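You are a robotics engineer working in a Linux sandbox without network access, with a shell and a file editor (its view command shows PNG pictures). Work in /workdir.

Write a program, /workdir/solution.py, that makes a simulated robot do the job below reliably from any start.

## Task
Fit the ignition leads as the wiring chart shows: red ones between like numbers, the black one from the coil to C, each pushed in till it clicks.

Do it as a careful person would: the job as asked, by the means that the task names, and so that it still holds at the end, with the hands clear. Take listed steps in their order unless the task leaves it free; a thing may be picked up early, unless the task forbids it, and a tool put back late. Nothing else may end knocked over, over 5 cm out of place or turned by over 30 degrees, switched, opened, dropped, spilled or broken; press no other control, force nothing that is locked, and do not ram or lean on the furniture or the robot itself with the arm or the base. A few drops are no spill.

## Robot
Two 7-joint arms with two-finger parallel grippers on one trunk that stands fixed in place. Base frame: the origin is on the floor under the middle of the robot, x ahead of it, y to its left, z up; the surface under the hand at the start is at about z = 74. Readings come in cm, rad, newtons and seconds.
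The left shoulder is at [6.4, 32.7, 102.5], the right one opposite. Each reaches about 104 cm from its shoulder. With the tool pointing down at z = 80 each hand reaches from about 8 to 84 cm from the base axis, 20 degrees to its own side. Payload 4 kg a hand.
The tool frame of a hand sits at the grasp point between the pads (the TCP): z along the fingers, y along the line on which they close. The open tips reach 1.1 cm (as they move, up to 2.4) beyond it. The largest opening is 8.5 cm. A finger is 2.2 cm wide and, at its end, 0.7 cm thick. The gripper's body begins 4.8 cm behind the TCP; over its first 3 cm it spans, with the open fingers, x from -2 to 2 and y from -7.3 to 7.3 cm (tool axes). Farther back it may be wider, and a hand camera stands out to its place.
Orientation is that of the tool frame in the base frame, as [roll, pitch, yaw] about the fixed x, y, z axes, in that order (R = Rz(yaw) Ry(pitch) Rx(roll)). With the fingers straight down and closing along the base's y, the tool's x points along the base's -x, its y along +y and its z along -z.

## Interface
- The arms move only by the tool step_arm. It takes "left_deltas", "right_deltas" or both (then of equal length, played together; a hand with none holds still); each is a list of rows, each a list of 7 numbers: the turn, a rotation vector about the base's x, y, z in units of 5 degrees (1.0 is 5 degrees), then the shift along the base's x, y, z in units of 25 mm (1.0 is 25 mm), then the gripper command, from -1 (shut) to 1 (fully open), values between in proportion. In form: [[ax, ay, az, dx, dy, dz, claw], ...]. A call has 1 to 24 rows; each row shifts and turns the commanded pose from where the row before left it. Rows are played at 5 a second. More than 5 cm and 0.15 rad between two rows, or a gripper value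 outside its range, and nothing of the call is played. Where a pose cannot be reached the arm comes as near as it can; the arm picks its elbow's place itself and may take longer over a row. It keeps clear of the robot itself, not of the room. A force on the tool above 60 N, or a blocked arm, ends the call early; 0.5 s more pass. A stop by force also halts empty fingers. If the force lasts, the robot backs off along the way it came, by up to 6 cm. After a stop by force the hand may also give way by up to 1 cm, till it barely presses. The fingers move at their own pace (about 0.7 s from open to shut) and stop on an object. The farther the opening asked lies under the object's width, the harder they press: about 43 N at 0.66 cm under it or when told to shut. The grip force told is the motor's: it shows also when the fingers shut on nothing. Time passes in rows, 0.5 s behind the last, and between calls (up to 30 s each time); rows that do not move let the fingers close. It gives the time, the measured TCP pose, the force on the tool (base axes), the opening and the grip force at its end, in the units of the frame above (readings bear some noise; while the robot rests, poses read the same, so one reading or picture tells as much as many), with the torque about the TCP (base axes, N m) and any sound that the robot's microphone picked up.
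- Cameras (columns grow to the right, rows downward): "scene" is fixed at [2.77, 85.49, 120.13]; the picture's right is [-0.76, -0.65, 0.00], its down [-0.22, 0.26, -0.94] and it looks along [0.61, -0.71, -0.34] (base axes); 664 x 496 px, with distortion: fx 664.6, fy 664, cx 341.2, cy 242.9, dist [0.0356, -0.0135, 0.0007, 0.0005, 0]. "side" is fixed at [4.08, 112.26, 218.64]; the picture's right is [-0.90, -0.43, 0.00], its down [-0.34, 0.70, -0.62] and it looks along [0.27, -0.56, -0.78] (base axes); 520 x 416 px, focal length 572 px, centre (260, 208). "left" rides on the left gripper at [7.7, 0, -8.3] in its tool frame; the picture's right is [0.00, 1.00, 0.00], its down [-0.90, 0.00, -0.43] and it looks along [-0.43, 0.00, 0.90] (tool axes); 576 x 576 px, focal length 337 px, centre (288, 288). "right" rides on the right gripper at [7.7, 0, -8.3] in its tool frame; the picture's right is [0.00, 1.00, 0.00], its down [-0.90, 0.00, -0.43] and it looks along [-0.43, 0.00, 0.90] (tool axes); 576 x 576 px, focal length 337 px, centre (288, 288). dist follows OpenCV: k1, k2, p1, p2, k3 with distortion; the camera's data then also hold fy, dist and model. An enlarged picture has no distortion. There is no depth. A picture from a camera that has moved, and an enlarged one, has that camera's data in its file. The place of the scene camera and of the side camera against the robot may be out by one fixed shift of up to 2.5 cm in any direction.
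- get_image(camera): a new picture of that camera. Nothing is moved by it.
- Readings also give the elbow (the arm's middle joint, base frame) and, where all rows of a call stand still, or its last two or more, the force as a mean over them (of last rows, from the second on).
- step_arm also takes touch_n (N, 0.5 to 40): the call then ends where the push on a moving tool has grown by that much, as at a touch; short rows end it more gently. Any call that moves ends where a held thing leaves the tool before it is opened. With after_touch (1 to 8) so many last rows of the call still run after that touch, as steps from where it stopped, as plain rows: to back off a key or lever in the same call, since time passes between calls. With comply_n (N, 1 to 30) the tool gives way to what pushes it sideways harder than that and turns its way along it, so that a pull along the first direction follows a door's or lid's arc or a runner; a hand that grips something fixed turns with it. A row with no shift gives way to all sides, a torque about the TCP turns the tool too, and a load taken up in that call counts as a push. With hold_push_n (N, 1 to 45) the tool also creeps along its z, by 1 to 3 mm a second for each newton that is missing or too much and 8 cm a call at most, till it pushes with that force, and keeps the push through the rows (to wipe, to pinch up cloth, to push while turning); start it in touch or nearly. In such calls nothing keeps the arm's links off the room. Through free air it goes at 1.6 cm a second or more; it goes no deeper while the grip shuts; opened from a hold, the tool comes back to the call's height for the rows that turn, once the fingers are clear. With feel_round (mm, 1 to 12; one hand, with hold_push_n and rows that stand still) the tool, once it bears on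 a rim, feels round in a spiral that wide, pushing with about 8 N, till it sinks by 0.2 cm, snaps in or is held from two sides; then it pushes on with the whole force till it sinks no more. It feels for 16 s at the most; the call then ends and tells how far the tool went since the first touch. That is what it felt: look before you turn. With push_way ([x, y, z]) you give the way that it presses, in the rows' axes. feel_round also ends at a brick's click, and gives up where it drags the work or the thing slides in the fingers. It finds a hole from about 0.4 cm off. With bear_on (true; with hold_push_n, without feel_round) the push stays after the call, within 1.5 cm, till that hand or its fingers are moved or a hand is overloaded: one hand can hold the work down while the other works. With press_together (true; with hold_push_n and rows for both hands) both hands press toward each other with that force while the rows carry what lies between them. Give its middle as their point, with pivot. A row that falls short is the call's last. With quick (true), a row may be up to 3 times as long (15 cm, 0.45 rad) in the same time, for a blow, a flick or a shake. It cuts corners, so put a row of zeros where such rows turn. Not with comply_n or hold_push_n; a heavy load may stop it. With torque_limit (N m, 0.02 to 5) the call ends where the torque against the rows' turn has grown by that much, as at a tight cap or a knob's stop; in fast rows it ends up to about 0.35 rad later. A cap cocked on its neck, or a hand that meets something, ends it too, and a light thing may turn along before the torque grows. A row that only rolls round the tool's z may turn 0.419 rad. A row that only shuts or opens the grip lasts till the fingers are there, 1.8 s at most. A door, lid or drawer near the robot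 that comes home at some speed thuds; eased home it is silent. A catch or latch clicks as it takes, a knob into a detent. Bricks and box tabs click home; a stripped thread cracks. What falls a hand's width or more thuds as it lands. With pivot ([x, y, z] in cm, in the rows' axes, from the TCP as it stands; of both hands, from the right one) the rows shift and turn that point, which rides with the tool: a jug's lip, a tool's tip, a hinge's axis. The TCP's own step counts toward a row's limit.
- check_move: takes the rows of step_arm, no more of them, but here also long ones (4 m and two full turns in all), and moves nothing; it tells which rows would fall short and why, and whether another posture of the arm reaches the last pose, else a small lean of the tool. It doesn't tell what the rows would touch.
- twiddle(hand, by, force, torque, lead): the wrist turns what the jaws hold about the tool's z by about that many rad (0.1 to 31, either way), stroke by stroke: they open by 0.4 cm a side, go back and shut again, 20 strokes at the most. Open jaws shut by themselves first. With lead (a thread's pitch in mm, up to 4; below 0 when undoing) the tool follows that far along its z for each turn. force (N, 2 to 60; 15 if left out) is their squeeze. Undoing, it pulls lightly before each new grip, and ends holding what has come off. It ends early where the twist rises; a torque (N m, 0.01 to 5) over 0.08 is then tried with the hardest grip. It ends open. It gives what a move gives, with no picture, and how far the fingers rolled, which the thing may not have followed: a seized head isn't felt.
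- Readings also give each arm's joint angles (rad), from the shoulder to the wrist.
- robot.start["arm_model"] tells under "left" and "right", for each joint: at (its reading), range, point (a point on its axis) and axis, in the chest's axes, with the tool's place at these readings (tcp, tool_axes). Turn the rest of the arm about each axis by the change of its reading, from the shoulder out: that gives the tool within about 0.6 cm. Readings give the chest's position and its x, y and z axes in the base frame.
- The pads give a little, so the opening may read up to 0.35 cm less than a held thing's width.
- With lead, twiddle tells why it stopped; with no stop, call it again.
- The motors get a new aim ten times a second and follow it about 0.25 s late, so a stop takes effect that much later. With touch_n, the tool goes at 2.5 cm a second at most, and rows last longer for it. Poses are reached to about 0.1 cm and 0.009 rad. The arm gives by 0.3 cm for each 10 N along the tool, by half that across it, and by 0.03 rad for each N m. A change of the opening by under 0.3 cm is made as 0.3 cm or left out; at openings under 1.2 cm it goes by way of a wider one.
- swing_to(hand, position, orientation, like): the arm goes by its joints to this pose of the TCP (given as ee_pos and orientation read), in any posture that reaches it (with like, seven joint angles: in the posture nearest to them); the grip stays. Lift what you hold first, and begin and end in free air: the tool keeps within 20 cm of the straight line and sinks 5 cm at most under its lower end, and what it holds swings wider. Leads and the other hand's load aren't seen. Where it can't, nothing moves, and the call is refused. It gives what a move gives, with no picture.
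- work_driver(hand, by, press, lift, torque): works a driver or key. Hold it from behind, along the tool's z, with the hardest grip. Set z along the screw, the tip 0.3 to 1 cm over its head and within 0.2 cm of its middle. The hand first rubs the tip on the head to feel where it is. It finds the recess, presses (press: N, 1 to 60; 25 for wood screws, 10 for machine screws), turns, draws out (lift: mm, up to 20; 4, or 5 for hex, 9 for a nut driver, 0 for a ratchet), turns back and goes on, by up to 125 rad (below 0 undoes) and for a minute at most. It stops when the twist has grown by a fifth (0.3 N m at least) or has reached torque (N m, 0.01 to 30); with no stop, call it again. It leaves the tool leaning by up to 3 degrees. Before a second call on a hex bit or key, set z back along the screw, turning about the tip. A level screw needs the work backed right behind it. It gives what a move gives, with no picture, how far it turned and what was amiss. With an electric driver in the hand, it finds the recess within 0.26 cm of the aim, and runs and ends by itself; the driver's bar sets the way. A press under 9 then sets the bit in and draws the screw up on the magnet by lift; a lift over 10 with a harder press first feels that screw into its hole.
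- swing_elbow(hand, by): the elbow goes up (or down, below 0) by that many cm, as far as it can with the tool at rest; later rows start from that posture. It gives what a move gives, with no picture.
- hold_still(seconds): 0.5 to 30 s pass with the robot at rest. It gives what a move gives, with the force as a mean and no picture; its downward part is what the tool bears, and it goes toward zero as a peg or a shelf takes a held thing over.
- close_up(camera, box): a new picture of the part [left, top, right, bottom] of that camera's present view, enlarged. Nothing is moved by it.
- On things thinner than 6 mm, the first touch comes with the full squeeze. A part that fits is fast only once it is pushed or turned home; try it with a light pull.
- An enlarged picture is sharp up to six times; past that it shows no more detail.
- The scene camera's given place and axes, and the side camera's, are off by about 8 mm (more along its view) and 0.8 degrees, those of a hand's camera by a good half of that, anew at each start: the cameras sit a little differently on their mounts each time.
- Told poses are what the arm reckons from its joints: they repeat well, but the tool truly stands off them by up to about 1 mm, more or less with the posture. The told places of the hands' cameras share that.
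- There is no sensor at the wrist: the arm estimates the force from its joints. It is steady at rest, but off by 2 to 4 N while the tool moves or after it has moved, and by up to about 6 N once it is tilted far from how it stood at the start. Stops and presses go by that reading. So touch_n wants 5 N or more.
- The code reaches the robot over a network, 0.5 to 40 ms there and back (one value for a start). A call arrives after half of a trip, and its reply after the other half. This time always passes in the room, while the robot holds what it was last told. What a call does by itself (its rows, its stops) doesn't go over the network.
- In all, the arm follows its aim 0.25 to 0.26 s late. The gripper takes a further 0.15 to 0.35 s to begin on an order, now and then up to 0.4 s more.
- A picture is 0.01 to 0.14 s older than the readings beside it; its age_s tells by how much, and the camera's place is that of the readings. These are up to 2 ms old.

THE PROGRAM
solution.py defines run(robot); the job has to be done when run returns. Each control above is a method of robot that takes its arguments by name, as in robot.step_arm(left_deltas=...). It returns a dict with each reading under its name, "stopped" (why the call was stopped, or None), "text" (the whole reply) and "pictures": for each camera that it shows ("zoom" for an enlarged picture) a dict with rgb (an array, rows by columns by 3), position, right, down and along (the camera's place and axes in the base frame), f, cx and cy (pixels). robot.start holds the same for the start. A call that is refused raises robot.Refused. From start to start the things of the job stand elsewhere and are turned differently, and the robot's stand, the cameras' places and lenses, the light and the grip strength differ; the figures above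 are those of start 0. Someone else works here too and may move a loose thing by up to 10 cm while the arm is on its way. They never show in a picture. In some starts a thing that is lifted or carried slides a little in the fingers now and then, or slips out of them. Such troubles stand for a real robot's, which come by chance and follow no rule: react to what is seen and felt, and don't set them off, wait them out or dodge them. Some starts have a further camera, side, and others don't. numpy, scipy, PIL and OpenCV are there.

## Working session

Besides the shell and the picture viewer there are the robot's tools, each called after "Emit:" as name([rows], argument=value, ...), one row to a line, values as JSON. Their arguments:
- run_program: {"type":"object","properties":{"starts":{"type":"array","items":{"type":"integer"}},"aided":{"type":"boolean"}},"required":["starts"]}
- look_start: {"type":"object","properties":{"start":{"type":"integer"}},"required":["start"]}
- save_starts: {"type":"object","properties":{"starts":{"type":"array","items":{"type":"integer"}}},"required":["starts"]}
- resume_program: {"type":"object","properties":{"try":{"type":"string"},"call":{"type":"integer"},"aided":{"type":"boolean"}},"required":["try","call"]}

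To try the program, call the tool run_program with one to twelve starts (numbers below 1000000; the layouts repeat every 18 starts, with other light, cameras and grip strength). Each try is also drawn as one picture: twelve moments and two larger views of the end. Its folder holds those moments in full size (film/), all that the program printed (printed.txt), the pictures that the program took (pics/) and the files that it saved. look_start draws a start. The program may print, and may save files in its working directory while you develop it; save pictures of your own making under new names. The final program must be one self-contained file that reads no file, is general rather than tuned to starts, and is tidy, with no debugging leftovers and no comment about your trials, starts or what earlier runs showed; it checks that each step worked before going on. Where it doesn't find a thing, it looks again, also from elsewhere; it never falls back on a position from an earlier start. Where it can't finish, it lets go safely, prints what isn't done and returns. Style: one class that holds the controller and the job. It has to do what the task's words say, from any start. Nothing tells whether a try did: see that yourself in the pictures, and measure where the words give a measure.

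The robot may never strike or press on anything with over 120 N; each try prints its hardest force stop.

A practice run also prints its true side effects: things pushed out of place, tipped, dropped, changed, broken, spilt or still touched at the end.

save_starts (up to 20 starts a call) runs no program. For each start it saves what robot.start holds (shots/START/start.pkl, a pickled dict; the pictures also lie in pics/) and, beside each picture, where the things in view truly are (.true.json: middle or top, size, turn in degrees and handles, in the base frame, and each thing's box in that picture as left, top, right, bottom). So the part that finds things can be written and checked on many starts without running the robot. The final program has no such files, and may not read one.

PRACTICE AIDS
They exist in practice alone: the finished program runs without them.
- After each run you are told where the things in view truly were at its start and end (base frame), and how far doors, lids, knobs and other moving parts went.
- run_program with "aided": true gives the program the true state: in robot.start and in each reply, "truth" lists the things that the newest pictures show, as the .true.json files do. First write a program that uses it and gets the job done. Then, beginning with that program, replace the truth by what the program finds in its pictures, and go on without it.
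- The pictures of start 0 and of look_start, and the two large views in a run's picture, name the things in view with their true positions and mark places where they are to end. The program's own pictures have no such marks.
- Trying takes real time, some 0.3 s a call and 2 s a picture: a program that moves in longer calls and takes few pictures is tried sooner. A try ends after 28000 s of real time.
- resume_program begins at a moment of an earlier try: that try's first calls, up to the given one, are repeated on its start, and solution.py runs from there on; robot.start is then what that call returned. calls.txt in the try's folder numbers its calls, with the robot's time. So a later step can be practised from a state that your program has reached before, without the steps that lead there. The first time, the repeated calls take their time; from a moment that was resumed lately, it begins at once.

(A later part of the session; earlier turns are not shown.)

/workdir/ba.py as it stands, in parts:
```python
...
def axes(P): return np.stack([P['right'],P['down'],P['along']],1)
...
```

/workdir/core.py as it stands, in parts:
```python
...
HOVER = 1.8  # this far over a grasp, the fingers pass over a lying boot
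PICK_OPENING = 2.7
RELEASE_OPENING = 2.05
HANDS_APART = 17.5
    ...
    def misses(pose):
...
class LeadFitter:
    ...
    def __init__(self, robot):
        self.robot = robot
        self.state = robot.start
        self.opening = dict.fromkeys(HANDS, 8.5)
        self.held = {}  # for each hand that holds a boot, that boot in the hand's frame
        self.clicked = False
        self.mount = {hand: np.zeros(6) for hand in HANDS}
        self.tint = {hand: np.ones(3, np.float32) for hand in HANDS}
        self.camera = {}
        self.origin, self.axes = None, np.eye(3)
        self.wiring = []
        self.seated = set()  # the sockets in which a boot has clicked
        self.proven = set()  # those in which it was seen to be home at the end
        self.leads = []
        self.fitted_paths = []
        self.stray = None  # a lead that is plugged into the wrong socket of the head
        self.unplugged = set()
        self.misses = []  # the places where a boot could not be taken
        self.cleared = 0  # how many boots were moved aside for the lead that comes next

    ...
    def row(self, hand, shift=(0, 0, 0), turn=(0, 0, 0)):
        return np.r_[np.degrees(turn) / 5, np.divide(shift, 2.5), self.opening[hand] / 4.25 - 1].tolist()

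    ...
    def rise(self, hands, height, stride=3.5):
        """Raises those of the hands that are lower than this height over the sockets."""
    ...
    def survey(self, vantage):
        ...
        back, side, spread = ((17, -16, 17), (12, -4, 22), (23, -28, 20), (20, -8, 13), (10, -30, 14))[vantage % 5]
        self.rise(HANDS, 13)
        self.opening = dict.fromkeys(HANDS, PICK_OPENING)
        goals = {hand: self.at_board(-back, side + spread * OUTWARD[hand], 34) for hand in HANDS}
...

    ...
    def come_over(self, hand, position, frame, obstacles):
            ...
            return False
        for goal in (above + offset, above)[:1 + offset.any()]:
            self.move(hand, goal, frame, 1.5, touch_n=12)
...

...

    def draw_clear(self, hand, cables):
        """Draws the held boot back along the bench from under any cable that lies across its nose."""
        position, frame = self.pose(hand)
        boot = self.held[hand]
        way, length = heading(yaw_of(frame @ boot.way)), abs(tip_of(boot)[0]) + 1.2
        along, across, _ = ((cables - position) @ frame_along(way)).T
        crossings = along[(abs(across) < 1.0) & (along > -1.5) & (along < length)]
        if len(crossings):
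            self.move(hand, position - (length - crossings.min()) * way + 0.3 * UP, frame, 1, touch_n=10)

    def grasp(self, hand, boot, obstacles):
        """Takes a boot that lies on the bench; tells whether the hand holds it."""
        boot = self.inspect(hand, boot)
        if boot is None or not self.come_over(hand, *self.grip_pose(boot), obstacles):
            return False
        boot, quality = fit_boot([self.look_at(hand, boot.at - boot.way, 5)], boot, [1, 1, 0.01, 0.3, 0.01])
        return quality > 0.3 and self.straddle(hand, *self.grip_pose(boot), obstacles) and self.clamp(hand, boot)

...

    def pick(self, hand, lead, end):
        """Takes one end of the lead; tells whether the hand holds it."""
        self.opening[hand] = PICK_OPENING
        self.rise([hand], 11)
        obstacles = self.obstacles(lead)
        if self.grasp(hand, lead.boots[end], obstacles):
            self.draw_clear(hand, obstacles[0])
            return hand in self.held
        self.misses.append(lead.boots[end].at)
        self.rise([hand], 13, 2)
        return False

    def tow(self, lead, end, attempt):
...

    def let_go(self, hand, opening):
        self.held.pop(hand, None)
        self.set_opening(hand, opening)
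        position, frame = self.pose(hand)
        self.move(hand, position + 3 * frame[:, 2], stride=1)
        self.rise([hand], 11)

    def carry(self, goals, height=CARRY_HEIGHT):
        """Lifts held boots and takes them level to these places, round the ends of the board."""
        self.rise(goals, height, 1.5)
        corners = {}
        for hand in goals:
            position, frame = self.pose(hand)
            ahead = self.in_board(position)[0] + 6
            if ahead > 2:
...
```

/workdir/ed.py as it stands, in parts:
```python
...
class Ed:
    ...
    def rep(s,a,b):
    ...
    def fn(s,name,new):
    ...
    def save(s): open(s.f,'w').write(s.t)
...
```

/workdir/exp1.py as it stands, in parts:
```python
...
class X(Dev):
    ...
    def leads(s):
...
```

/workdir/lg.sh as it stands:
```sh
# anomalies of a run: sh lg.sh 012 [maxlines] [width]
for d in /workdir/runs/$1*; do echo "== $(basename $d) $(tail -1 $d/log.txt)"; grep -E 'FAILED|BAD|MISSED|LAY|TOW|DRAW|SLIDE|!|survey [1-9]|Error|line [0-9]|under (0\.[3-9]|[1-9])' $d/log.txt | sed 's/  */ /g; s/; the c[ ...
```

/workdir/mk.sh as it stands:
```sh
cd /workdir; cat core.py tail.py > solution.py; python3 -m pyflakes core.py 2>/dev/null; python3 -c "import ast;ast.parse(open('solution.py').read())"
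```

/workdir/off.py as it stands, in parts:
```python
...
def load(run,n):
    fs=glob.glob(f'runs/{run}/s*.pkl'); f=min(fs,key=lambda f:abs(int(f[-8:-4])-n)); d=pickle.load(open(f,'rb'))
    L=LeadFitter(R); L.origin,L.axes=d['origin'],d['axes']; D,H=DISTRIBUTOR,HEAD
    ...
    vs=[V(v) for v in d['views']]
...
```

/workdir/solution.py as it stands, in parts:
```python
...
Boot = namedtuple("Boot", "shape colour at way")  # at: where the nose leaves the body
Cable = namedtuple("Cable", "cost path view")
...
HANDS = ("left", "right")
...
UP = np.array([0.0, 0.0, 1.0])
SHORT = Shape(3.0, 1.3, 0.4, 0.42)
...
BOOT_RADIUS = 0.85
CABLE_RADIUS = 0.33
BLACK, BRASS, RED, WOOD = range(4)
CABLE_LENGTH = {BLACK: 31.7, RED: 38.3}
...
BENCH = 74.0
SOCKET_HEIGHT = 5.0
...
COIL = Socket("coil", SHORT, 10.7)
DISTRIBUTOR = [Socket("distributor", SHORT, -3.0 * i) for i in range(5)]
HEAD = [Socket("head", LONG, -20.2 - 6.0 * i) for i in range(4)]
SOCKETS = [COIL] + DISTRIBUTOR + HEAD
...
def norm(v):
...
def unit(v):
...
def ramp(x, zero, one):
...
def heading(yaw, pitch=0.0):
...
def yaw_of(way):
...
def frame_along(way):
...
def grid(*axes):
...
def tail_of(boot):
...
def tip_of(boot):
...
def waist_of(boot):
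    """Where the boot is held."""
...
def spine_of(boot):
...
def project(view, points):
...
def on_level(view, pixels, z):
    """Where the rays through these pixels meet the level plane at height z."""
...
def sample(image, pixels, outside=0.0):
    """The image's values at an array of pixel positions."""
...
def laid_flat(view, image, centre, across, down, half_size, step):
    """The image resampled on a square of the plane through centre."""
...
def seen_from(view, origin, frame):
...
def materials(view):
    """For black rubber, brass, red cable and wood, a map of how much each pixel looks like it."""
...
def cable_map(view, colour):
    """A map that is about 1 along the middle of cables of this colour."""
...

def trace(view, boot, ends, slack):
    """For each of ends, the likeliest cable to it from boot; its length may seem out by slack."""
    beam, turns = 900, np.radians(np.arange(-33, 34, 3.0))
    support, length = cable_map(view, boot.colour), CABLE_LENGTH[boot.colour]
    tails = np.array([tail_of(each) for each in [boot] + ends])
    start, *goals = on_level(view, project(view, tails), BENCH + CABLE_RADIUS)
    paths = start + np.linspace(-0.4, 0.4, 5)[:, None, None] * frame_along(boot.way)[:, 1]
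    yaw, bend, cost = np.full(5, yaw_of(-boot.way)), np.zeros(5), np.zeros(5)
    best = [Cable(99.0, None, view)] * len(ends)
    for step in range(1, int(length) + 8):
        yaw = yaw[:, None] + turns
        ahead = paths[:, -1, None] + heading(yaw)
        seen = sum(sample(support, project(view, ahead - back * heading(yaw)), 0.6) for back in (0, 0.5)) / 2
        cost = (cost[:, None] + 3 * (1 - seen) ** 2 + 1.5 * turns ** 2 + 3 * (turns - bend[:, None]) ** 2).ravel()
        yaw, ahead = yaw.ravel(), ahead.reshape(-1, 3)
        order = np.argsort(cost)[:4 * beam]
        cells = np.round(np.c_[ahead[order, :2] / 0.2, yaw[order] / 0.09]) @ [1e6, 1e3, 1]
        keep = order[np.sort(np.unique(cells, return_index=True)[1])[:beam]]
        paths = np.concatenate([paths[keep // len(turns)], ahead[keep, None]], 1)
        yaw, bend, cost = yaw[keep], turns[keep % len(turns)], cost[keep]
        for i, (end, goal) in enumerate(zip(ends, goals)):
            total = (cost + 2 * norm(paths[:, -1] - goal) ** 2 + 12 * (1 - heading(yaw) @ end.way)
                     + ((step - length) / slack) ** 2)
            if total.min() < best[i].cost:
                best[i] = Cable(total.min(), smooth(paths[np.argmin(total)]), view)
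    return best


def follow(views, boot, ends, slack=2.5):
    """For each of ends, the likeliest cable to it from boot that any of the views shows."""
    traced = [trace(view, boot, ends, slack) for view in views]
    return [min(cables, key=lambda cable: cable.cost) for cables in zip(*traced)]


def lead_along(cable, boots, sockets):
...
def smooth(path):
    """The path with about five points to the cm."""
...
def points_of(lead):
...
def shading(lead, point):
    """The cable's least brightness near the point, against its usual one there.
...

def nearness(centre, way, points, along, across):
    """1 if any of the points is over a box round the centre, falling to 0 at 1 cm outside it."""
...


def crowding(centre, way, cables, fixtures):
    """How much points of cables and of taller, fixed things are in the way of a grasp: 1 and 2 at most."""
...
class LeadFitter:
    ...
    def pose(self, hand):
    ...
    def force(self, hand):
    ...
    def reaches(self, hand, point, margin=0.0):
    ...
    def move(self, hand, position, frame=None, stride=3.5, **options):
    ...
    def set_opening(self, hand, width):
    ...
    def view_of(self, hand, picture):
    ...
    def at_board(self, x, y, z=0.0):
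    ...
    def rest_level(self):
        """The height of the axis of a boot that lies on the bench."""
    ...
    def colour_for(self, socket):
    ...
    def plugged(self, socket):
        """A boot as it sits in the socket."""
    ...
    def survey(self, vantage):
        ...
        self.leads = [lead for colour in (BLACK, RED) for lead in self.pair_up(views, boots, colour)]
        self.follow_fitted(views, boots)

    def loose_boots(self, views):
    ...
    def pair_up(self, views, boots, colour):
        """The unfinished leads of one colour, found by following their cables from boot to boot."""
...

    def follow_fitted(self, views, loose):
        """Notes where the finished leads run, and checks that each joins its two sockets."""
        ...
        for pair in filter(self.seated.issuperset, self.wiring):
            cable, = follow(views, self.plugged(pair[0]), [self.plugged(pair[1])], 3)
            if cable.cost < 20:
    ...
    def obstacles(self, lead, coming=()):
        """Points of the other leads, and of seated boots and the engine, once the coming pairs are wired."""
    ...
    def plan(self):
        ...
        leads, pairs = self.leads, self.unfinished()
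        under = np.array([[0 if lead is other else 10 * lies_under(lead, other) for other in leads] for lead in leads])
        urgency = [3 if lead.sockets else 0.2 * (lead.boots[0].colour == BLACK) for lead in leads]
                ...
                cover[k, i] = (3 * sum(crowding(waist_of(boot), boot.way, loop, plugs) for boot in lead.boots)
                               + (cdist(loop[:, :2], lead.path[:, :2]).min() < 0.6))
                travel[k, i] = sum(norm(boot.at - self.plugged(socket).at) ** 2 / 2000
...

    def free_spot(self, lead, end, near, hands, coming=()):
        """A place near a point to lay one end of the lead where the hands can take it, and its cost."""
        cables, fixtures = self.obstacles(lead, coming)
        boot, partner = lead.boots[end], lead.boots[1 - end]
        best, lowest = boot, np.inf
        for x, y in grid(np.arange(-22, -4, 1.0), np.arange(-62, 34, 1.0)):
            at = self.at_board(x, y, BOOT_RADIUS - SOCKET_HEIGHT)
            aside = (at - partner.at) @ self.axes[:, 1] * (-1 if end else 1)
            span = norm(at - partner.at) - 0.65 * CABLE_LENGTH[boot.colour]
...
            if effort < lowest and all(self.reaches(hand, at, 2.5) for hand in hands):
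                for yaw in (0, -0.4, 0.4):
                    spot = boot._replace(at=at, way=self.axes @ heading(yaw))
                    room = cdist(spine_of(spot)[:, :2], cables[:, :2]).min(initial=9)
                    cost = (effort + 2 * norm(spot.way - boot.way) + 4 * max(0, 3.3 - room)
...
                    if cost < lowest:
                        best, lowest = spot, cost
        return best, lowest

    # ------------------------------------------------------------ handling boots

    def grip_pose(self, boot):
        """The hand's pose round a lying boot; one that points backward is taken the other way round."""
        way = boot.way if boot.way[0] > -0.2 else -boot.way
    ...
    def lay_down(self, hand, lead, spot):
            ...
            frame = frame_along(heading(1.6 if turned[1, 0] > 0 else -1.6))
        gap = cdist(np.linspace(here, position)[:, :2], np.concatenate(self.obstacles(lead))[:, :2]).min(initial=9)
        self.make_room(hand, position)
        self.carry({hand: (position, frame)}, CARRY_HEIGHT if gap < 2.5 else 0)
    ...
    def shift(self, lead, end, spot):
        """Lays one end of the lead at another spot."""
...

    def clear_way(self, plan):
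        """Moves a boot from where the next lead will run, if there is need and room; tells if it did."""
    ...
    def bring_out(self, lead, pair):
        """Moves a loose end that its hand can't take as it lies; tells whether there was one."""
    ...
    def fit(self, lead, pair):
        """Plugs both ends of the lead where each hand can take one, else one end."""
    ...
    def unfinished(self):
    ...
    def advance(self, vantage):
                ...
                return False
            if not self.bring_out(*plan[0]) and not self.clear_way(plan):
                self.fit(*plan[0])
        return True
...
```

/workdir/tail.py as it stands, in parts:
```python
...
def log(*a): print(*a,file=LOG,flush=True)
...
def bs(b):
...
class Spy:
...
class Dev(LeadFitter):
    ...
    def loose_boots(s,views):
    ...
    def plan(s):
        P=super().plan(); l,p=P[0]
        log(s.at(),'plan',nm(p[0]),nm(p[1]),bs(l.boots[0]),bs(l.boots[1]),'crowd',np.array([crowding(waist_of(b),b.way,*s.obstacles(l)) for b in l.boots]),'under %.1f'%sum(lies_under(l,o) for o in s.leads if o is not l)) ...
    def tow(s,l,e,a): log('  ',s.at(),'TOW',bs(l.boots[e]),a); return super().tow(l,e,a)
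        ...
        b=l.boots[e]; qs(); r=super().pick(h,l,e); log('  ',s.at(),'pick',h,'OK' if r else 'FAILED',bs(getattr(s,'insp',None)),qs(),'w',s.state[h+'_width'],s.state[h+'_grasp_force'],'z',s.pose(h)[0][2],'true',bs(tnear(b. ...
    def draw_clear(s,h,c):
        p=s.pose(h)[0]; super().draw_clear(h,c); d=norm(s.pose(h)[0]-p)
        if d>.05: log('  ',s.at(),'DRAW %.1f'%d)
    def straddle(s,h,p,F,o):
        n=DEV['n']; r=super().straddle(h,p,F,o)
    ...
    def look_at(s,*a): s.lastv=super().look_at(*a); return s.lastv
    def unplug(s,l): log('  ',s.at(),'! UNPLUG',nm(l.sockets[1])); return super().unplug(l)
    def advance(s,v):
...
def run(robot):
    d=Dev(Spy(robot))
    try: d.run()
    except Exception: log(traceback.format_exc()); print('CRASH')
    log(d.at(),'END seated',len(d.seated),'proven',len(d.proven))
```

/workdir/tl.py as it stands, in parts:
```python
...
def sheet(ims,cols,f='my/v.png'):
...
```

View /workdir/my/v.png

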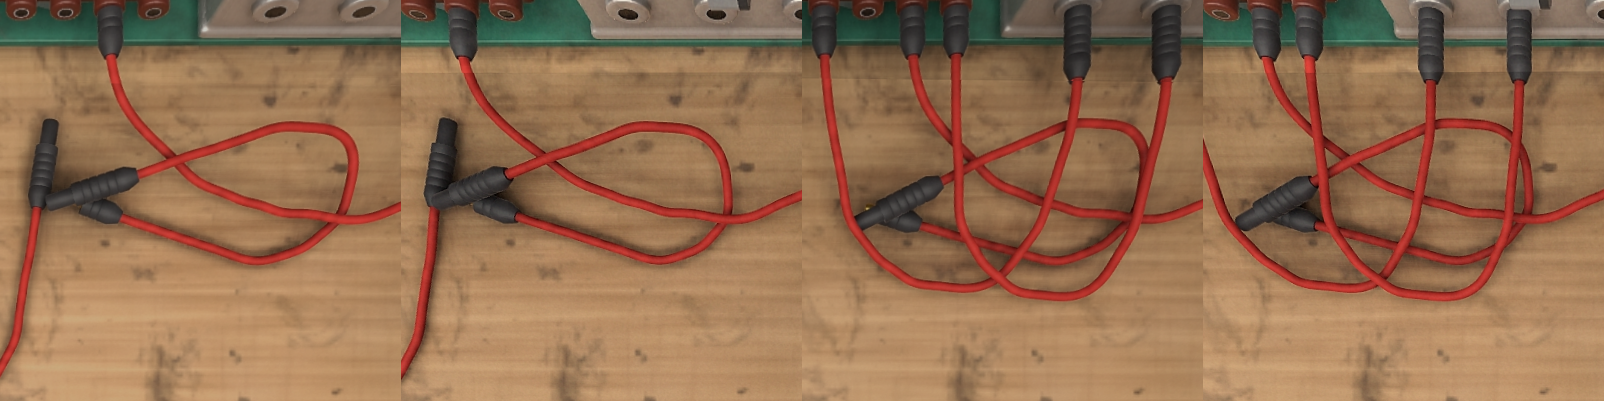

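```bash
cd /workdir && cat > e4.py <<'E'
from ed import Ed
e=Ed()
e.fn('trace','''
def trace(view, boot, ends, slack):
    """The likeliest cables from boot to each of ends and, last, to a boot that is none of these.

    slack is how far a cable's length may seem to be out.
    """
    beam, turns = 900, np.radians(np.arange(-33, 34, 3.0))
    support, rubber, length = cable_map(view, boot.colour), materials(view)[BLACK], CABLE_LENGTH[boot.colour]
    tails = on_level(view, project(view, np.array([tail_of(each) for each in [boot] + ends])), BENCH + CABLE_RADIUS)
    paths = tails[0] + np.linspace(-0.4, 0.4, 5)[:, None, None] * frame_along(boot.way)[:, 1]
    yaw, bend, cost = np.full(5, yaw_of(-boot.way)), np.zeros(5), np.zeros(5)
    best = [Cable(99.0, None, view)] * len(tails)
    for step in range(1, int(length) + 8):
        yaw = yaw[:, None] + turns
        ahead = paths[:, -1, None] + heading(yaw)
        seen = sum(sample(support, project(view, ahead - back * heading(yaw)), 0.6) for back in (0, 0.5)) / 2
        cost = (cost[:, None] + 3 * (1 - seen) ** 2 + 1.5 * turns ** 2 + 3 * (turns - bend[:, None]) ** 2).ravel()
        yaw, ahead = yaw.ravel(), ahead.reshape(-1, 3)
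        order = np.argsort(cost)[:4 * beam]
        cells = np.round(np.c_[ahead[order, :2] / 0.2, yaw[order] / 0.09]) @ [1e6, 1e3, 1]
        keep = order[np.sort(np.unique(cells, return_index=True)[1])[:beam]]
        paths = np.concatenate([paths[keep // len(turns)], ahead[keep, None]], 1)
        yaw, bend, cost = yaw[keep], turns[keep % len(turns)], cost[keep]

        gaps = cdist(tails, paths[:, -1])
        endings = [2 * gap ** 2 + 12 * (1 - heading(yaw) @ end.way) for end, gap in zip(ends, gaps[1:])]
        endings.append(8 - 8 * sample(rubber, project(view, paths[:, -1] + heading(yaw))) + 12 * (gaps.min(0) < 2))
        for i, ending in enumerate(endings):
            total = cost + ending + ((step - length) / slack) ** 2
            if total.min() < best[i].cost:
                best[i] = Cable(total.min(), smooth(paths[np.argmin(total)]), view)
    return best
''')
e.rep('''    """For each of ends, the likeliest cable to it from boot that any of the views shows."""''','''    """The best that trace finds in any of the views."""''')
e.rep("            cable, = follow(views, self.plugged(pair[0]), [self.plugged(pair[1])], 3)","            cable = follow(views, self.plugged(pair[0]), [self.plugged(pair[1])], 3)[0]")
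e.fn('lies_under','''
def crossings(lead, other):
    """The points where two leads cross, each with how clearly the other lies on top (0 to 1)."""
    points = points_of(lead)
    gaps = cdist(points[:, :2], points_of(other)[:, :2]).min(1)
    while lead is not other and gaps.min() < 0.3:
        point = points[np.argmin(gaps)]
        yield point, ramp(shading(other, point) - shading(lead, point), -0.05, 0.2)
        gaps[norm(points - point) < 4] = np.inf


def lies_under(lead, other):
    return sum(under for _, under in crossings(lead, other))
''')
e.rep("[[0 if lead is other else 10 * lies_under(lead, other) for","[[10 * lies_under(lead, other) for")
e.rep('''        self.follow_fitted(views, boots)
''','''        if vantage >= 2:
            self.add_hidden(views, boots)
        self.follow_fitted(views, boots)
''')
e.rep('''    def follow_fitted(self, views, loose):''','''    def add_hidden(self, views, loose):
        """Adds the leads that show only one of their boots, by following their cables from that one."""
        starts = [(self.plugged(socket), pair) for pair in self.unfinished() for socket in self.seated & set(pair)]
        for boot, pair in starts + [(boot, None) for boot in loose]:
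            known = [each for lead in self.leads for each in lead.boots]
            pairs = [each for each in self.unfinished() if self.colour_for(each[0]) == boot.colour]
            if (sum(each.colour == boot.colour for each in known) >= 2 * len(pairs)
                    or any(norm(each.at - boot.at) < 1 for each in known)):
                continue
            cable = follow(views, boot, known + [self.plugged(socket) for socket in self.seated])[-1]
            if cable.cost < 20:
                hidden = int(pair[0] in self.seated if pair else boot.shape == SHORT)
                shape, way = pairs[0][hidden].shape, unit(cable.path[-1] - cable.path[-9])
                at = np.r_[cable.path[-1, :2], self.rest_level()] + shape.body * way
                order = slice(None, None, 1 if hidden else -1)
                self.leads.append(lead_along(cable._replace(path=cable.path[order]),
                                             [boot, Boot(shape, boot.colour, at, way)][order], pair))

    def follow_fitted(self, views, loose):''')
e.fn('free_spot','''
    def free_spot(self, lead, end, near, hands, coming=()):
        """A place near a point to lay one end of the lead where the hands can take it, and its cost."""
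        cables, fixtures = self.obstacles(lead, coming)
        loose = np.concatenate([np.empty((0, 3))] + [points_of(other) for other in self.leads if other is not lead])
        boot, partner, bend = lead.boots[end], lead.boots[1 - end], lead.path[-60 if end else 60]
        best, lowest = boot, np.inf
        for x, y in grid(np.arange(-22, -4, 1.0), np.arange(-62, 34, 1.0)):
            at = self.at_board(x, y, BOOT_RADIUS - SOCKET_HEIGHT)
            aside = (at - partner.at) @ self.axes[:, 1] * (-1 if end else 1)
            span = norm(at - partner.at) - 0.65 * CABLE_LENGTH[boot.colour]
            effort = norm((at - near)[:2]) + 2 * (max(0, 7 - aside) + max(0, span) + max(0, -16 - x))
            if effort < lowest and all(self.reaches(hand, at, 2.5) for hand in hands):
                for yaw in (0, -0.4, 0.4, -0.8, 0.8):
                    spot = boot._replace(at=at, way=self.axes @ heading(yaw))
                    leg = np.linspace(tip_of(spot), tail_of(spot), 8), np.linspace(tail_of(spot), bend, 20)[:14]
                    cost = (effort + 2 * norm(spot.way - boot.way) + abs(yaw)
                            + 4 * max(0, 3.3 - clearance(spine_of(spot), cables))
                            + 10 * (clearance(np.concatenate(leg), loose) < 0.6)
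                            + 20 * crowding(waist_of(spot), spot.way, cables, fixtures))
                    if cost < lowest:
                        best, lowest = spot, cost
        return best, lowest
''')
e.rep('''                    leg = np.linspace(tip_of(spot), tail_of(spot), 8), np.linspace(tail_of(spot), bend, 20)[:14]
''','''                    leg = np.r_[spine_of(spot), np.linspace(tail_of(spot), bend, 20)[:14]]
''')
e.rep("clearance(np.concatenate(leg), loose)","clearance(leg, loose)")
e.rep('''def nearness(centre''','''def clearance(points, others):
    """The least distance between two sets of points, seen from above."""
    return cdist(points[:, :2], others[:, :2]).min(initial=99)


def nearness(centre''')
e.rep("(cdist(loop[:, :2], lead.path[:, :2]).min() < 0.6)","(clearance(loop, lead.path) < 0.6)")
e.rep("        gap = cdist(np.linspace(here, position)[:, :2], np.concatenate(self.obstacles(lead))[:, :2]).min(initial=9)\n","        gap = clearance(np.linspace(here, position), np.concatenate(self.obstacles(lead)))\n")
e.rep('''    def clear_way(self, plan):''','''    def unhook(self, lead):
        """Where another lead lies across this one, lifts an end off a crossing; tells if it did."""
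        options = []
        for other in self.leads:
            if lies_under(lead, other) > 0.6:
                for point, under in crossings(lead, other):
                    upper = other if under > 0.5 else lead
                    i = np.argmin(norm(upper.path - point))
                    options += [(length, upper, end) for end, length in enumerate((i, len(upper.path) - i))
                                if not upper.sockets or upper.sockets[end] not in self.seated]
        if not options or self.cleared >= 3:
            return False
        _, upper, end = min(options, key=lambda option: option[0])
        self.cleared += 1
        self.shift(upper, end, self.free_spot(upper, end, upper.boots[end].at, [])[0])
        return True

    def clear_way(self, plan):''')
e.rep("            if not self.bring_out(*plan[0]) and not self.clear_way(plan):\n                self.fit(*plan[0])","            lead, pair = plan[0]\n            if not (self.unhook(lead) or self.bring_out(lead, pair) or self.clear_way(plan)):\n                self.fit(lead, pair)")
e.save()
t=Ed('tail.py')
t.rep("    def unplug(s,l)","    def unhook(s,l):\n        n=s.at(); r=super().unhook(l)\n        if r: log('  ',n,'! UNHOOK')\n        return r\n    def unplug(s,l)")
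t.rep("    d=Dev(Spy(robot))\n","""    d=Dev(Spy(robot))
    if 'RES' in globals() and robot.start['t']>5:
        DEV['n']=RES['n']; d.origin=np.array(RES['origin']); d.axes=np.array(RES['axes']); D,H=DISTRIBUTOR,HEAD
        d.wiring=[(D[1],H[0]),(D[2],H[2]),(D[3],H[3]),(D[4],H[1]),(COIL,D[0])]; d.seated={k for k in SOCKETS if k.y in RES['seated']}
        for h,m in zip(HANDS,RES['mount']):
            d.camera[h]=seen_from(d.view_of(h,d.robot.get_image(camera=h)['pictures'][h]),*d.pose(h)); d.mount[h]=np.array(m)/[1,1,1,57,57,57]
            d.opening[h]=2.7 if d.state[h+'_width']>1.9 else 0
""")
t.save()
E
python3 e4.py && cat > res.py <<'E'
# python3 res.py RUN_startK call  -> appends resume state to solution.py (seated = that of the next survey)
import sys,re,glob,pickle
run,n=sys.argv[1],int(sys.argv[2])
f=[f for f in sorted(glob.glob(f'runs/{run}/s*.pkl')) if int(f[-8:-4])>=n][0]; d=pickle.load(open(f,'rb'))
l=open(f'runs/{run}/log.txt').readline(); m=[eval(x) for x in re.findall(r'array\((\[.*?\])\)',l)]
open('solution.py','a').write('\nRES='+repr(dict(n=n,origin=d['origin'].tolist(),axes=d['axes'].tolist(),seated=d['seated'],mount=m))+'\n')
E
cat > t_un.py <<'E'
from off import *
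ims=[]
for run,n in (('016_start28',29),('012_start10',26),('012_start10',64),('016_start28',109),('016_start28',601),('016_start28',619)):
    L,vs,d=load(run,n); B=L.loose_boots(vs); L.leads=[l for c in (BLACK,RED) for l in L.pair_up(vs,B,c)]; k=len(L.leads); L.add_hidden(vs,B); L.follow_fitted(vs,B)
    S=[]; L.shift=lambda l,e,s:S.append((l.boots[e],s)); P=L.plan(); L.unhook(P[0][0])
    print(run,n,k,len(L.leads),[bs(b) for b in P[0][0].boots],[(bs(a),bs(b)) for a,b in S])
    c=np.array([41,-4,74.4]); im=np.clip(laid_flat(vs[1],vs[1].rgb,c,np.array([0,-1.,0]),np.array([-1.,0,0]),20,.1)[...,::-1],0,255).astype(np.uint8).copy()
    f=lambda P:np.round((c-P)[:,1::-1]/.1+200).astype(np.int32)
    for l in L.leads[k:]: cv2.polylines(im,[f(points_of(l))],False,(255,255,255),1)
    for a,b in S: cv2.polylines(im,[f(spine_of(b))],False,(0,255,0),5); cv2.polylines(im,[f(spine_of(a))],False,(0,255,0),1)
    ims.append(im[50:350])
sheet(ims,3)
E
python3 t_un.py
```

```text
016_start28 29 5 5 ['S[ 46.33 -11.35  74.85] y-53', 'L[ 38.12 -18.86  74.85] y-53'] [('L[47.58 -5.32 74.85] y15', 'L[ 49.49 -15.19  74.85] y23')]
012_start10 26 5 5 ['S[ 46.13 -11.35  74.85] y-53', 'L[ 38.12 -18.86  74.85] y-53'] [('L[47.38 -5.32 74.85] y15', 'L[ 49.49 -15.21  74.85] y23')]
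012_start10 64 5 5 ['S[43.51  6.86 74.85] y23', 'L[46.82 -7.56 74.85] y7'] [('L[46.82 -7.56 74.85] y7', 'L[ 46.49 -15.22  74.85] y0')]
016_start28 109 3 4 ['S[42.44  8.79 74.85] y73', 'L[43.3  11.1  74.85] y112'] []
016_start28 601 0 1 ['S[41.57  8.87 74.85] y77', 'L[42.08 10.59 74.85] y120'] []
016_start28 619 0 1 ['S[41.63  8.67 74.85] y80', 'L[42.48  9.19 74.85] y120'] []
```

View /workdir/my/v.png

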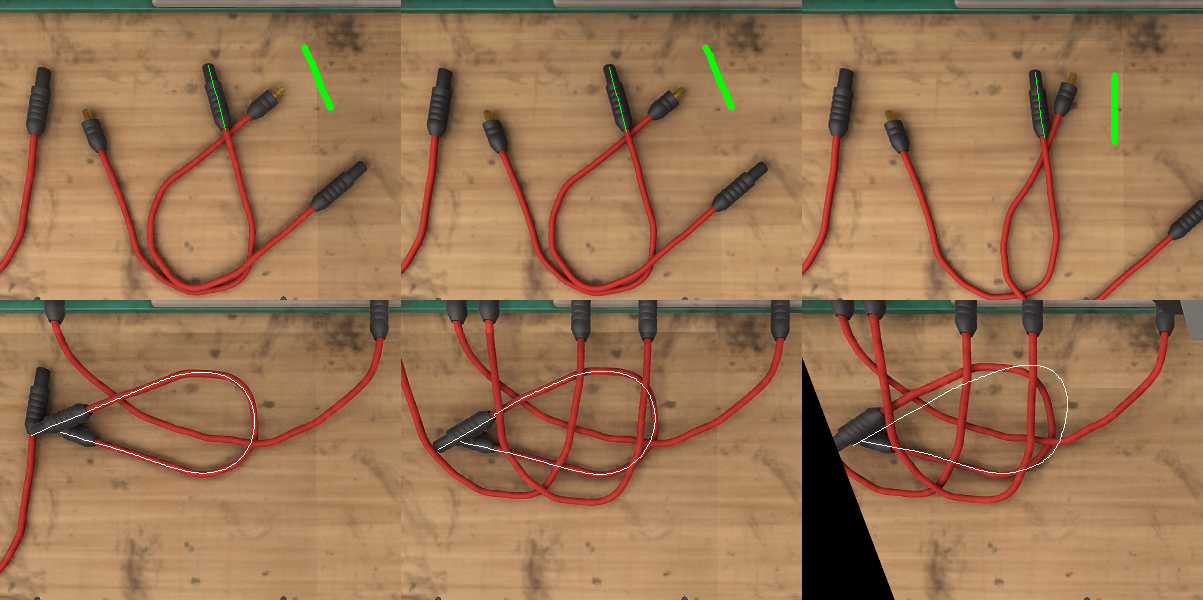

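```bash
cd /workdir && sh mk.sh && python3 res.py 016_start23 628 && cat >> solution.py <<'E'
class Dev(Dev):
    def run(s):
        h='right'; ims=[]
        def snap(t):
            print(t,s.pose(h)[0],s.force(h),s.state[h+'_width'])
            ims.append(s.robot.get_image(camera=h)['pictures'][h]['rgb'][::-1,::-1,::-1])
        def up(): return s.move(h,np.r_[s.pose(h)[0][:2],s.origin[2]+18],touch_n=10)
        snap('start'); s.set_opening(h,2.7); p=s.pose(h)[0]
        ok=up(); snap(ok)
        if not ok:
            s.move(h,p+2*UP); s.set_opening(h,8.5); ok=up(); snap(ok)
        if not ok:
            s.move(h,p+2*UP); s.move(h,p+[0,14,2],touch_n=10); ok=up(); snap(ok)
        cv2.imwrite('x.png',np.hstack([cv2.resize(i,(400,400)) for i in ims]))
E
```

```text
(no output)
```

Emit:
resume_program(try="016_start23", call=628)

```text
start 23: the program ran to its end; ended at 687 s after 14 calls; force stops 0; side effects: none; picture: runs/017_start23/film.png
truly, at the start (base frame, cm): coil lead middle [27.1, 25.6, 74.4]; short black lead boot middle [34.7, 33.4, 74.8], turned -76.0 degrees; short black lead boot middle [37.5, 22.5, 74.8], turned -75.0 degrees; plug lead middle [32.0, 4.3, 74.4]; short red lead boot middle [38.8, 15.1, 74.8], turned -56.0 degrees; long red lead boot middle [43.6, 7.2, 74.8], turned -47.0 degrees; plug lead middle [36.2, 5.4, 74.6]; short red lead boot middle [47.7, 10.8, 74.8], turned -89.0 degrees; long red lead boot middle [47.9, 0.5, 74.9], turned -86.0 degrees; plug lead middle [35.2, -11.7, 74.4]; short red lead boot middle [46.7, -5.9, 74.8], turned -88.0 degrees; long red lead boot middle [46.7, -17.1, 74.8], turned -88.0 degrees; plug lead middle [40.8, -37.3, 74.4]; short red lead boot middle [50.0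, -28.2, 74.8], turned -70.0 degrees; long red lead boot middle [53.4, -38.8, 74.8], turned -70.0 degrees
truly, at the end (base frame, cm): coil lead middle [44.4, 27.1, 78.1]; short black lead boot middle [53.6, 32.5, 79.0], turned -90.0 degrees; short black lead boot middle [53.6, 21.8, 79.0], turned -90.0 degrees; plug lead middle [42.6, 10.5, 76.7]; short red lead boot middle [53.6, 18.8, 79.0], turned -90.0 degrees; long red lead boot middle [53.2, 1.6, 79.0], turned -91.0 degrees; plug lead middle [44.2, 1.9, 79.9]; short red lead boot middle [53.6, 15.8, 79.0], turned -87.0 degrees; long red lead boot middle [53.2, -10.5, 79.0], turned -90.0 degrees; plug lead middle [44.6, 1.4, 81.7]; short red lead boot middle [53.5, 9.8, 79.0], turned -89.0 degrees; long red lead boot middle [53.2, -4.4, 79.0], turned -91.0 degrees; plug lead middle [35.0, 0.0, 74.7]; short red lead boot middle [44.1, 11.5, 74.9], turned -59.0 degrees; long red lead boot middle [47.7, -7.3, 74.8], turned -92.0 degrees; wiring chart middle [84.2, 2.3, 87.3], turned -96.0 degrees
start [ 45.54 -11.2   83.75] [ 5.5  8.9 -6. ] 1.57
False [ 45.47 -10.58  84.96] [ 0.7  3.1 -3.4] 2.73
False [ 45.46 -10.94  97.65] [ 1.  -1.6 -1.9] 8.48
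False [45.19  2.97 87.27] [ 0.5  0.2 -0.9] 8.48
```

View /workdir/runs/017_start23/x.png

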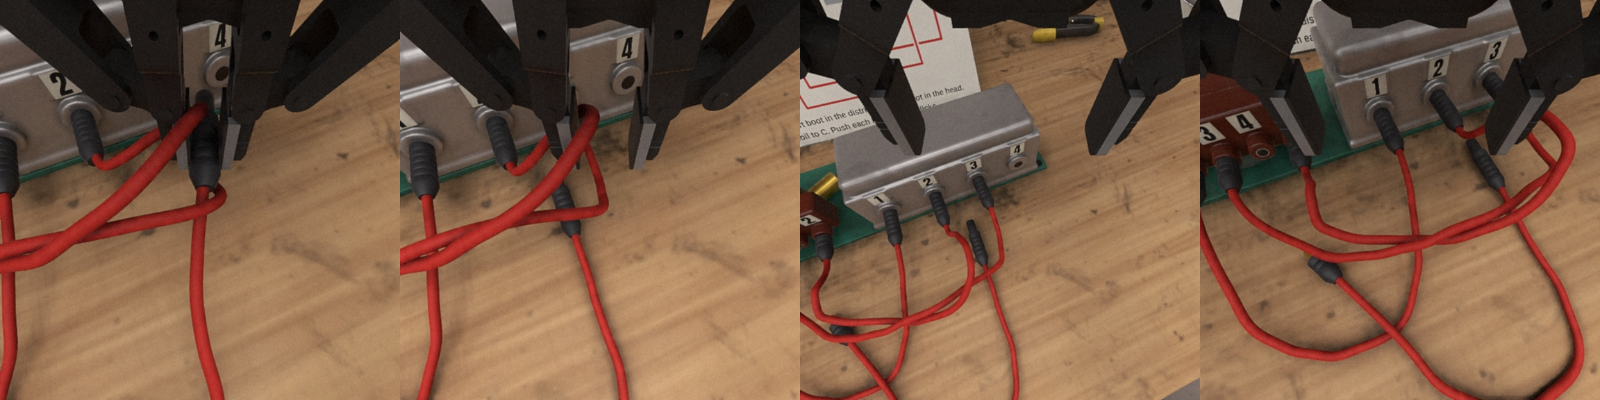

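```bash
cd /workdir && cat > e5.py <<'E'
from ed import Ed
e=Ed()
e.fn('draw_clear','''
    def draw_clear(self, hand, cables):
        """Draws the held boot back along the bench from under other cables; tells whether it is free."""
        boot = self.held[hand]
        length = abs(tip_of(boot)[0]) + 1.2
        for attempt in range(3):
            position, frame = self.pose(hand)
            way = heading(yaw_of(frame @ boot.way))
            front = position + np.linspace(waist_of(boot), tip_of(boot) - 0.4 * boot.way, 16) @ frame.T
            view = self.look_at(hand, front[0], 7)
            covered = front[sample(materials(view)[RED], project(view, front)) > 0.9]
            along, across, _ = (((covered if attempt else np.r_[covered, cables]) - position) @ frame_along(way)).T
            over = along[(abs(across) < 1.0) & (along > -1.5) & (along < length)]
            if attempt == 2 or not len(over):
                return hand in self.held and not len(over)
            self.move(hand, position - (length - over.min()) * way + 0.2 * UP, frame, 1, touch_n=10)
''')
e.fn('pick','''
    def pick(self, hand, lead, end):
        """Takes one end of the lead; tells whether the hand holds it."""
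        self.opening[hand] = PICK_OPENING
        self.rise([hand], 11)
        obstacles = self.obstacles(lead)
        if self.grasp(hand, lead.boots[end], obstacles) and self.draw_clear(hand, obstacles[0]):
            return True
        self.misses.append(lead.boots[end].at)
        self.let_go(hand, PICK_OPENING)
        return False
''')
e.fn('let_go','''
    def let_go(self, hand, opening):
        """Opens the fingers and takes the hand up."""
        self.held.pop(hand, None)
        self.set_opening(hand, opening)
        position, frame = self.pose(hand)
        self.move(hand, position + 3 * frame[:, 2], stride=1)
        if hand in self.wary:  # a cable that has caught on a finger drops off at the full opening
            self.wary.discard(hand)
            self.rise([hand], 5.5, 1)
            self.set_opening(hand, FULL_OPENING)
            self.rise([hand], 19, 0.7)
        self.rise([hand], 11)
''')
e.rep("dict.fromkeys(HANDS, 8.5)","dict.fromkeys(HANDS, FULL_OPENING)")
e.rep("self.opening[hand] / 4.25 - 1","2 * self.opening[hand] / FULL_OPENING - 1")
e.rep("PICK_OPENING = 2.7\n","FULL_OPENING = 8.5\nPICK_OPENING = 2.7\n")
e.rep('''        self.clicked = False
        self.mount''','''        self.wary = set()  # the hands that have reached down among fitted cables
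        self.clicked = False
        self.mount''')
e.rep('''        for goal in (above + offset, above)[:1 + offset.any()]:''','''        if any(clearance(position[None], path) < 3 for path in self.fitted_paths):
            self.wary.add(hand)
        for goal in (above + offset, above)[:1 + offset.any()]:''')
e.rep('''        self.rise(HANDS, 13)
''','''        for hand in list(self.wary):
            self.let_go(hand, PICK_OPENING)
        self.rise(HANDS, 13)
''')
e.save()
t=Ed('tail.py')
t.rep("""super().draw_clear(h,c); d=norm(s.pose(h)[0]-p)
        if d>.05: log('  ',s.at(),'DRAW %.1f'%d)
""","""r=super().draw_clear(h,c); d=norm(s.pose(h)[0]-p)
        if d>.05 or not r: log('  ',s.at(),'DRAW %.1f'%d,r)
        return r
""")
t.save()
E
python3 e5.py && sh mk.sh && python3 res.py 016_start28 100; sh lg.sh 016_start19 60 100 | grep -v 'touch' | tr '\n' ';'
```

```text
== 016_start19 [1105 t1200] END seated 10 proven 10; [125 t143] ! DROP carry left [-4.77 -3. 7.04]; ! 126 144.5 ['heard: thud'] [('left', [44.72, 18.78, 86.04], [-0.2, -0.1, -1.5], 2.94)]; [211 t226] ! DROP above left [-4.66 10.63 6.98]; ! 212 227.1 ['heard: thud'] [('left', [44.72, 32.38, 85.98], [0.0, 0.5, -2.1], 2.94)]; ! 233 247.3 ['(left hand): the held thing left the tool'] [('left', [44.86, 31.01, 83.5], [0.5, -0.; [255 t270] ! DROP above left [-4.78 10.69 6.88]; ! 256 271.2 ['heard: thud'] [('left', [44.72, 32.48, 85.9], [-0.9, -1.5, -1.0], 3.04)]; [318 t332] SLIDE 4 True crowd 1.0; [320 t336] DRAW 4.0; [372 t392] ! DROP carry right [ -7.12 -31.14 7.05]; [405 t418] TOW L[ 50.02 -17.44] y-8 p0 0; [422 t435] TOW L[ 47.86 -17.12] y-38 p0 0; [443 t462] TOW L[ 49.38 -15.88] y-15 p0 2; [462 t486] TOW L[ 47.59 -13.12] y-30 p0 0; [496 t533] ! DROP above right [ -6.56 -26.23 6.91];[517 t545] survey 1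 boots 3 leads 2 seated 7; [517 t545] TOW L[51.59 -3.68] y30 p0 0; [535 t565] TOW L[48.52 -1.61] y60 p0 0; [562 t603] pick right FAILED L[48.15 -0.63 75.29] y48 p-21 [0.46, 0.94, 0.57, 0.45, 0.94, 0.5, 0.4]; [571 t605] TOW L[48.52 -1.01] y60 p0 2; [598 t641] pick right FAILED L[48.28 -0.06 75.4 ] y54 p-22 [0.4, 0.86, 0.86, 0.37, 0.89, 0.87, 0.4]; [607 t644] TOW L[48.5 -0.7] y68 p0 4; [635 t684] pick right FAILED L[48.41 1.7 75.21] y61 p-21 [0.45, 0.84, 0.53, 0.41, 0.45, 0.5, 0.42] ; [644 t687] TOW L[49.3 3.3] y68 p0 0; [670 t721] pick right FAILED L[48.49 2.41 75.24] y63 p-20 [0.43, 0.57, 0.75, 0.62, 0.35, 0.76, 0.51; [679 t724] TOW L[48.68 3.38] y75 p0 2; ! 700 754.1 ['heard: thud, thud', '(right hand): the held thing left the tool'] [('left', [37.34, 3;[709 t756] survey 1 boots 3 leads 2 seated 7; [723 t779] grip BAD L[ 1.75 -0. -3.02] y0 p-28 -> L[ 1.76 -0.01 -3.07] y-0 p-28 [0.95] true L[ 1.66; [724 t781] LAY right [42.63 -4.45 86.01] L[44.49 -4.23] y23 p0; [739 t794] TOW L[48.12 -7.41] y60 p0 0; [766 t838] pick right FAILED L[48.69 -4.6] y48 p-1 [0.44, 0.51, 0.38, 0.4, 0.47, 0.42, 0.42] w 2.69; [775 t841] TOW L[48.32 -7.41] y60 p0 2; [795 t868] TOW L[49.92 -6.34] y53 p0 2; [825 t911] pick right FAILED L[ 43.13 -14.59 79.9 ] y7 p19 [0.31, 0.26, 0.25, 0.43, 0.28, 0.35, 0.3; [834 t913] TOW L[ 45.24 -16.6] y0 p0 0; [904 t989] TOW S[ 53.79 -26.44] y7 p0 0; [933 t1026] LAY right [ 46.85 -25.76 76.65] S[ 44.48 -23.23] y23 p0; [1036 t1132] seat BAD d12 [-0.34 -0.03 -0. ] [0.91, 0.89, 0.21, 0.94, 0.98, 0.24, 0.43, 1.0, 0.17, ; ! 1057 1151.8 ['(left hand): the arm was blocked'] [('left', [48.28, 9.77, 80.83], [-3.0, 0.1, -2.4; [1057 t1152] push MISSED hole [ -0. -12. 0.] maxF 42 end [ 1.37 0.04 -0.25] [-3. 0.1 -2.4] 1.0:5 1.;
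```

Emit:
resume_program(try="016_start28", call=100, aided=true)

```text
start 28: the program ran to its end; ended at 725 s after 611 calls; force stops 0; side effects: none; picture: runs/018_start28/film.png
truly, at the start (base frame, cm): coil lead middle [43.1, 44.2, 74.4]; short black lead boot middle [53.9, 44.1, 74.8], turned -122.0 degrees; short black lead boot middle [47.9, 34.6, 74.8], turned -122.0 degrees; plug lead middle [35.4, 19.2, 74.4]; short red lead boot middle [47.8, 22.7, 74.8], turned -99.0 degrees; long red lead boot middle [45.6, 11.7, 74.8], turned -99.0 degrees; plug lead middle [33.5, -3.1, 74.5]; short red lead boot middle [42.8, 6.4, 74.8], turned -69.0 degrees; long red lead boot middle [46.0, -5.9, 75.0], turned -73.0 degrees; plug lead middle [34.2, -5.4, 74.7]; short red lead boot middle [45.6, -10.8, 74.8], turned -141.0 degrees; long red lead boot middle [37.3, -17.9, 74.9], turned -138.0 degrees; plug lead middle [30.1, -35.6, 74.4]; short red lead boot middle [39.6, -26.9, 74.8], turned -72.0 degrees; long red lead boot middle [42.6, -37.8, 74.8], turned -72.0 degrees
truly, at the end (base frame, cm): coil lead middle [44.4, 22.1, 78.1]; short black lead boot middle [53.6, 27.5, 79.0], turned -90.0 degrees; short black lead boot middle [53.6, 16.8, 79.0], turned -91.0 degrees; plug lead middle [42.4, 5.5, 77.3]; short red lead boot middle [53.6, 13.8, 79.0], turned -91.0 degrees; long red lead boot middle [53.2, -3.5, 79.0], turned -90.0 degrees; plug lead middle [42.2, -2.0, 77.2]; short red lead boot middle [53.6, 4.8, 79.0], turned -90.0 degrees; long red lead boot middle [53.2, -9.5, 79.0], turned -90.0 degrees; plug lead middle [44.6, -6.8, 77.8]; short red lead boot middle [53.6, 7.8, 79.0], turned -89.0 degrees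; long red lead boot middle [53.2, -21.4, 79.0], turned -91.0 degrees; plug lead middle [43.7, -2.1, 78.3]; short red lead boot middle [53.6, 10.8, 79.0], turned -89.0 degrees; long red lead boot middle [53.2, -15.5, 79.0], turned -90.0 degrees; wiring chart middle [82.5, -8.0, 87.3], turned -90.0 degrees
```

Emit:
run_program(starts=[28,10], aided=true)

```text
start 28: the program ran to its end; ended at 578 s after 551 calls; force stops 0; side effects: none; picture: runs/019_start28/film.png
truly, at the start (base frame, cm): coil lead middle [43.1, 44.2, 74.4]; short black lead boot middle [53.9, 44.1, 74.8], turned -122.0 degrees; short black lead boot middle [47.9, 34.6, 74.8], turned -122.0 degrees; plug lead middle [35.4, 19.2, 74.4]; short red lead boot middle [47.8, 22.7, 74.8], turned -99.0 degrees; long red lead boot middle [45.6, 11.7, 74.8], turned -99.0 degrees; plug lead middle [33.5, -3.1, 74.5]; short red lead boot middle [42.8, 6.4, 74.8], turned -69.0 degrees; long red lead boot middle [46.0, -5.9, 75.0], turned -73.0 degrees; plug lead middle [34.2, -5.4, 74.7]; short red lead boot middle [45.6, -10.8, 74.8], turned -141.0 degrees; long red lead boot middle [37.3, -17.9, 74.9], turned -138.0 degrees; plug lead middle [30.1, -35.6, 74.4]; short red lead boot middle [39.6, -26.9, 74.8], turned -72.0 degrees; long red lead boot middle [42.6, -37.8, 74.8], turned -72.0 degrees
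truly, at the end (base frame, cm): coil lead middle [44.4, 22.2, 78.1]; short black lead boot middle [53.6, 27.5, 79.0], turned -90.0 degrees; short black lead boot middle [53.6, 16.8, 79.0], turned -90.0 degrees; plug lead middle [42.5, 5.2, 76.9]; short red lead boot middle [53.6, 13.8, 78.9], turned -91.0 degrees; long red lead boot middle [53.2, -3.5, 79.0], turned -91.0 degrees; plug lead middle [44.6, -6.7, 77.5]; short red lead boot middle [53.6, 7.8, 79.0], turned -89.0 degrees; long red lead boot middle [53.2, -21.4, 79.0], turned -91.0 degrees; plug lead middle [43.7, -2.2, 77.9]; short red lead boot middle [53.6, 10.8, 79.0], turned -88.0 degrees; long red lead boot middle [53.2, -15.4, 79.0], turned -91.0 degrees; plug lead middle [42.0, -2.0, 78.1]; short red lead boot middle [53.6, 4.8, 79.0], turned -90.0 degrees; long red lead boot middle [53.1, -9.5, 79.0], turned -90.0 degrees; wiring chart middle [82.5, -8.0, 87.3], turned -90.0 degrees

start 10: the program ran to its end; ended at 538 s after 542 calls; force stops 0; side effects: none; picture: runs/019_start10/film.png
truly, at the start (base frame, cm): coil lead middle [43.1, 44.2, 74.4]; short black lead boot middle [53.9, 44.1, 74.8], turned -122.0 degrees; short black lead boot middle [47.9, 34.6, 74.8], turned -122.0 degrees; plug lead middle [35.4, 19.2, 74.4]; short red lead boot middle [47.8, 22.7, 74.8], turned -99.0 degrees; long red lead boot middle [45.6, 11.7, 74.8], turned -99.0 degrees; plug lead middle [33.5, -3.1, 74.5]; short red lead boot middle [42.8, 6.4, 74.8], turned -69.0 degrees; long red lead boot middle [46.0, -5.9, 75.0], turned -73.0 degrees; plug lead middle [34.2, -5.4, 74.7]; short red lead boot middle [45.6, -10.8, 74.8], turned -141.0 degrees; long red lead boot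 middle [37.3, -17.9, 74.9], turned -138.0 degrees; plug lead middle [30.1, -35.6, 74.4]; short red lead boot middle [39.6, -26.9, 74.8], turned -72.0 degrees; long red lead boot middle [42.6, -37.8, 74.8], turned -72.0 degrees; wiring chart middle [82.5, -8.0, 87.3], turned -90.0 degrees
truly, at the end (base frame, cm): coil lead middle [44.4, 22.1, 78.1]; short black lead boot middle [53.6, 27.5, 79.0], turned -90.0 degrees; short black lead boot middle [53.6, 16.8, 79.0], turned -90.0 degrees; plug lead middle [42.5, 5.3, 77.1]; short red lead boot middle [53.6, 13.8, 79.0], turned -90.0 degrees; long red lead boot middle [53.2, -3.5, 79.0], turned -91.0 degrees; plug lead middle [43.9, -2.2, 77.4]; short red lead boot middle [53.6, 10.8, 79.0], turned -89.0 degrees; long red lead boot middle [53.2, -15.4, 79.0], turned -91.0 degrees; plug lead middle [42.1, -2.3, 77.5]; short red lead boot middle [53.6, 4.8, 79.0], turned -89.0 degrees; long red lead boot middle [53.2, -9.5, 79.0], turned -90.0 degrees; plug lead middle [44.5, -6.7, 78.5]; short red lead boot middle [53.6, 7.8, 79.0], turned -87.0 degrees; long red lead boot middle [53.2, -21.5, 79.0], turned -90.0 degrees; wiring chart middle [82.5, -8.0, 87.3], turned -90.0 degrees
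```

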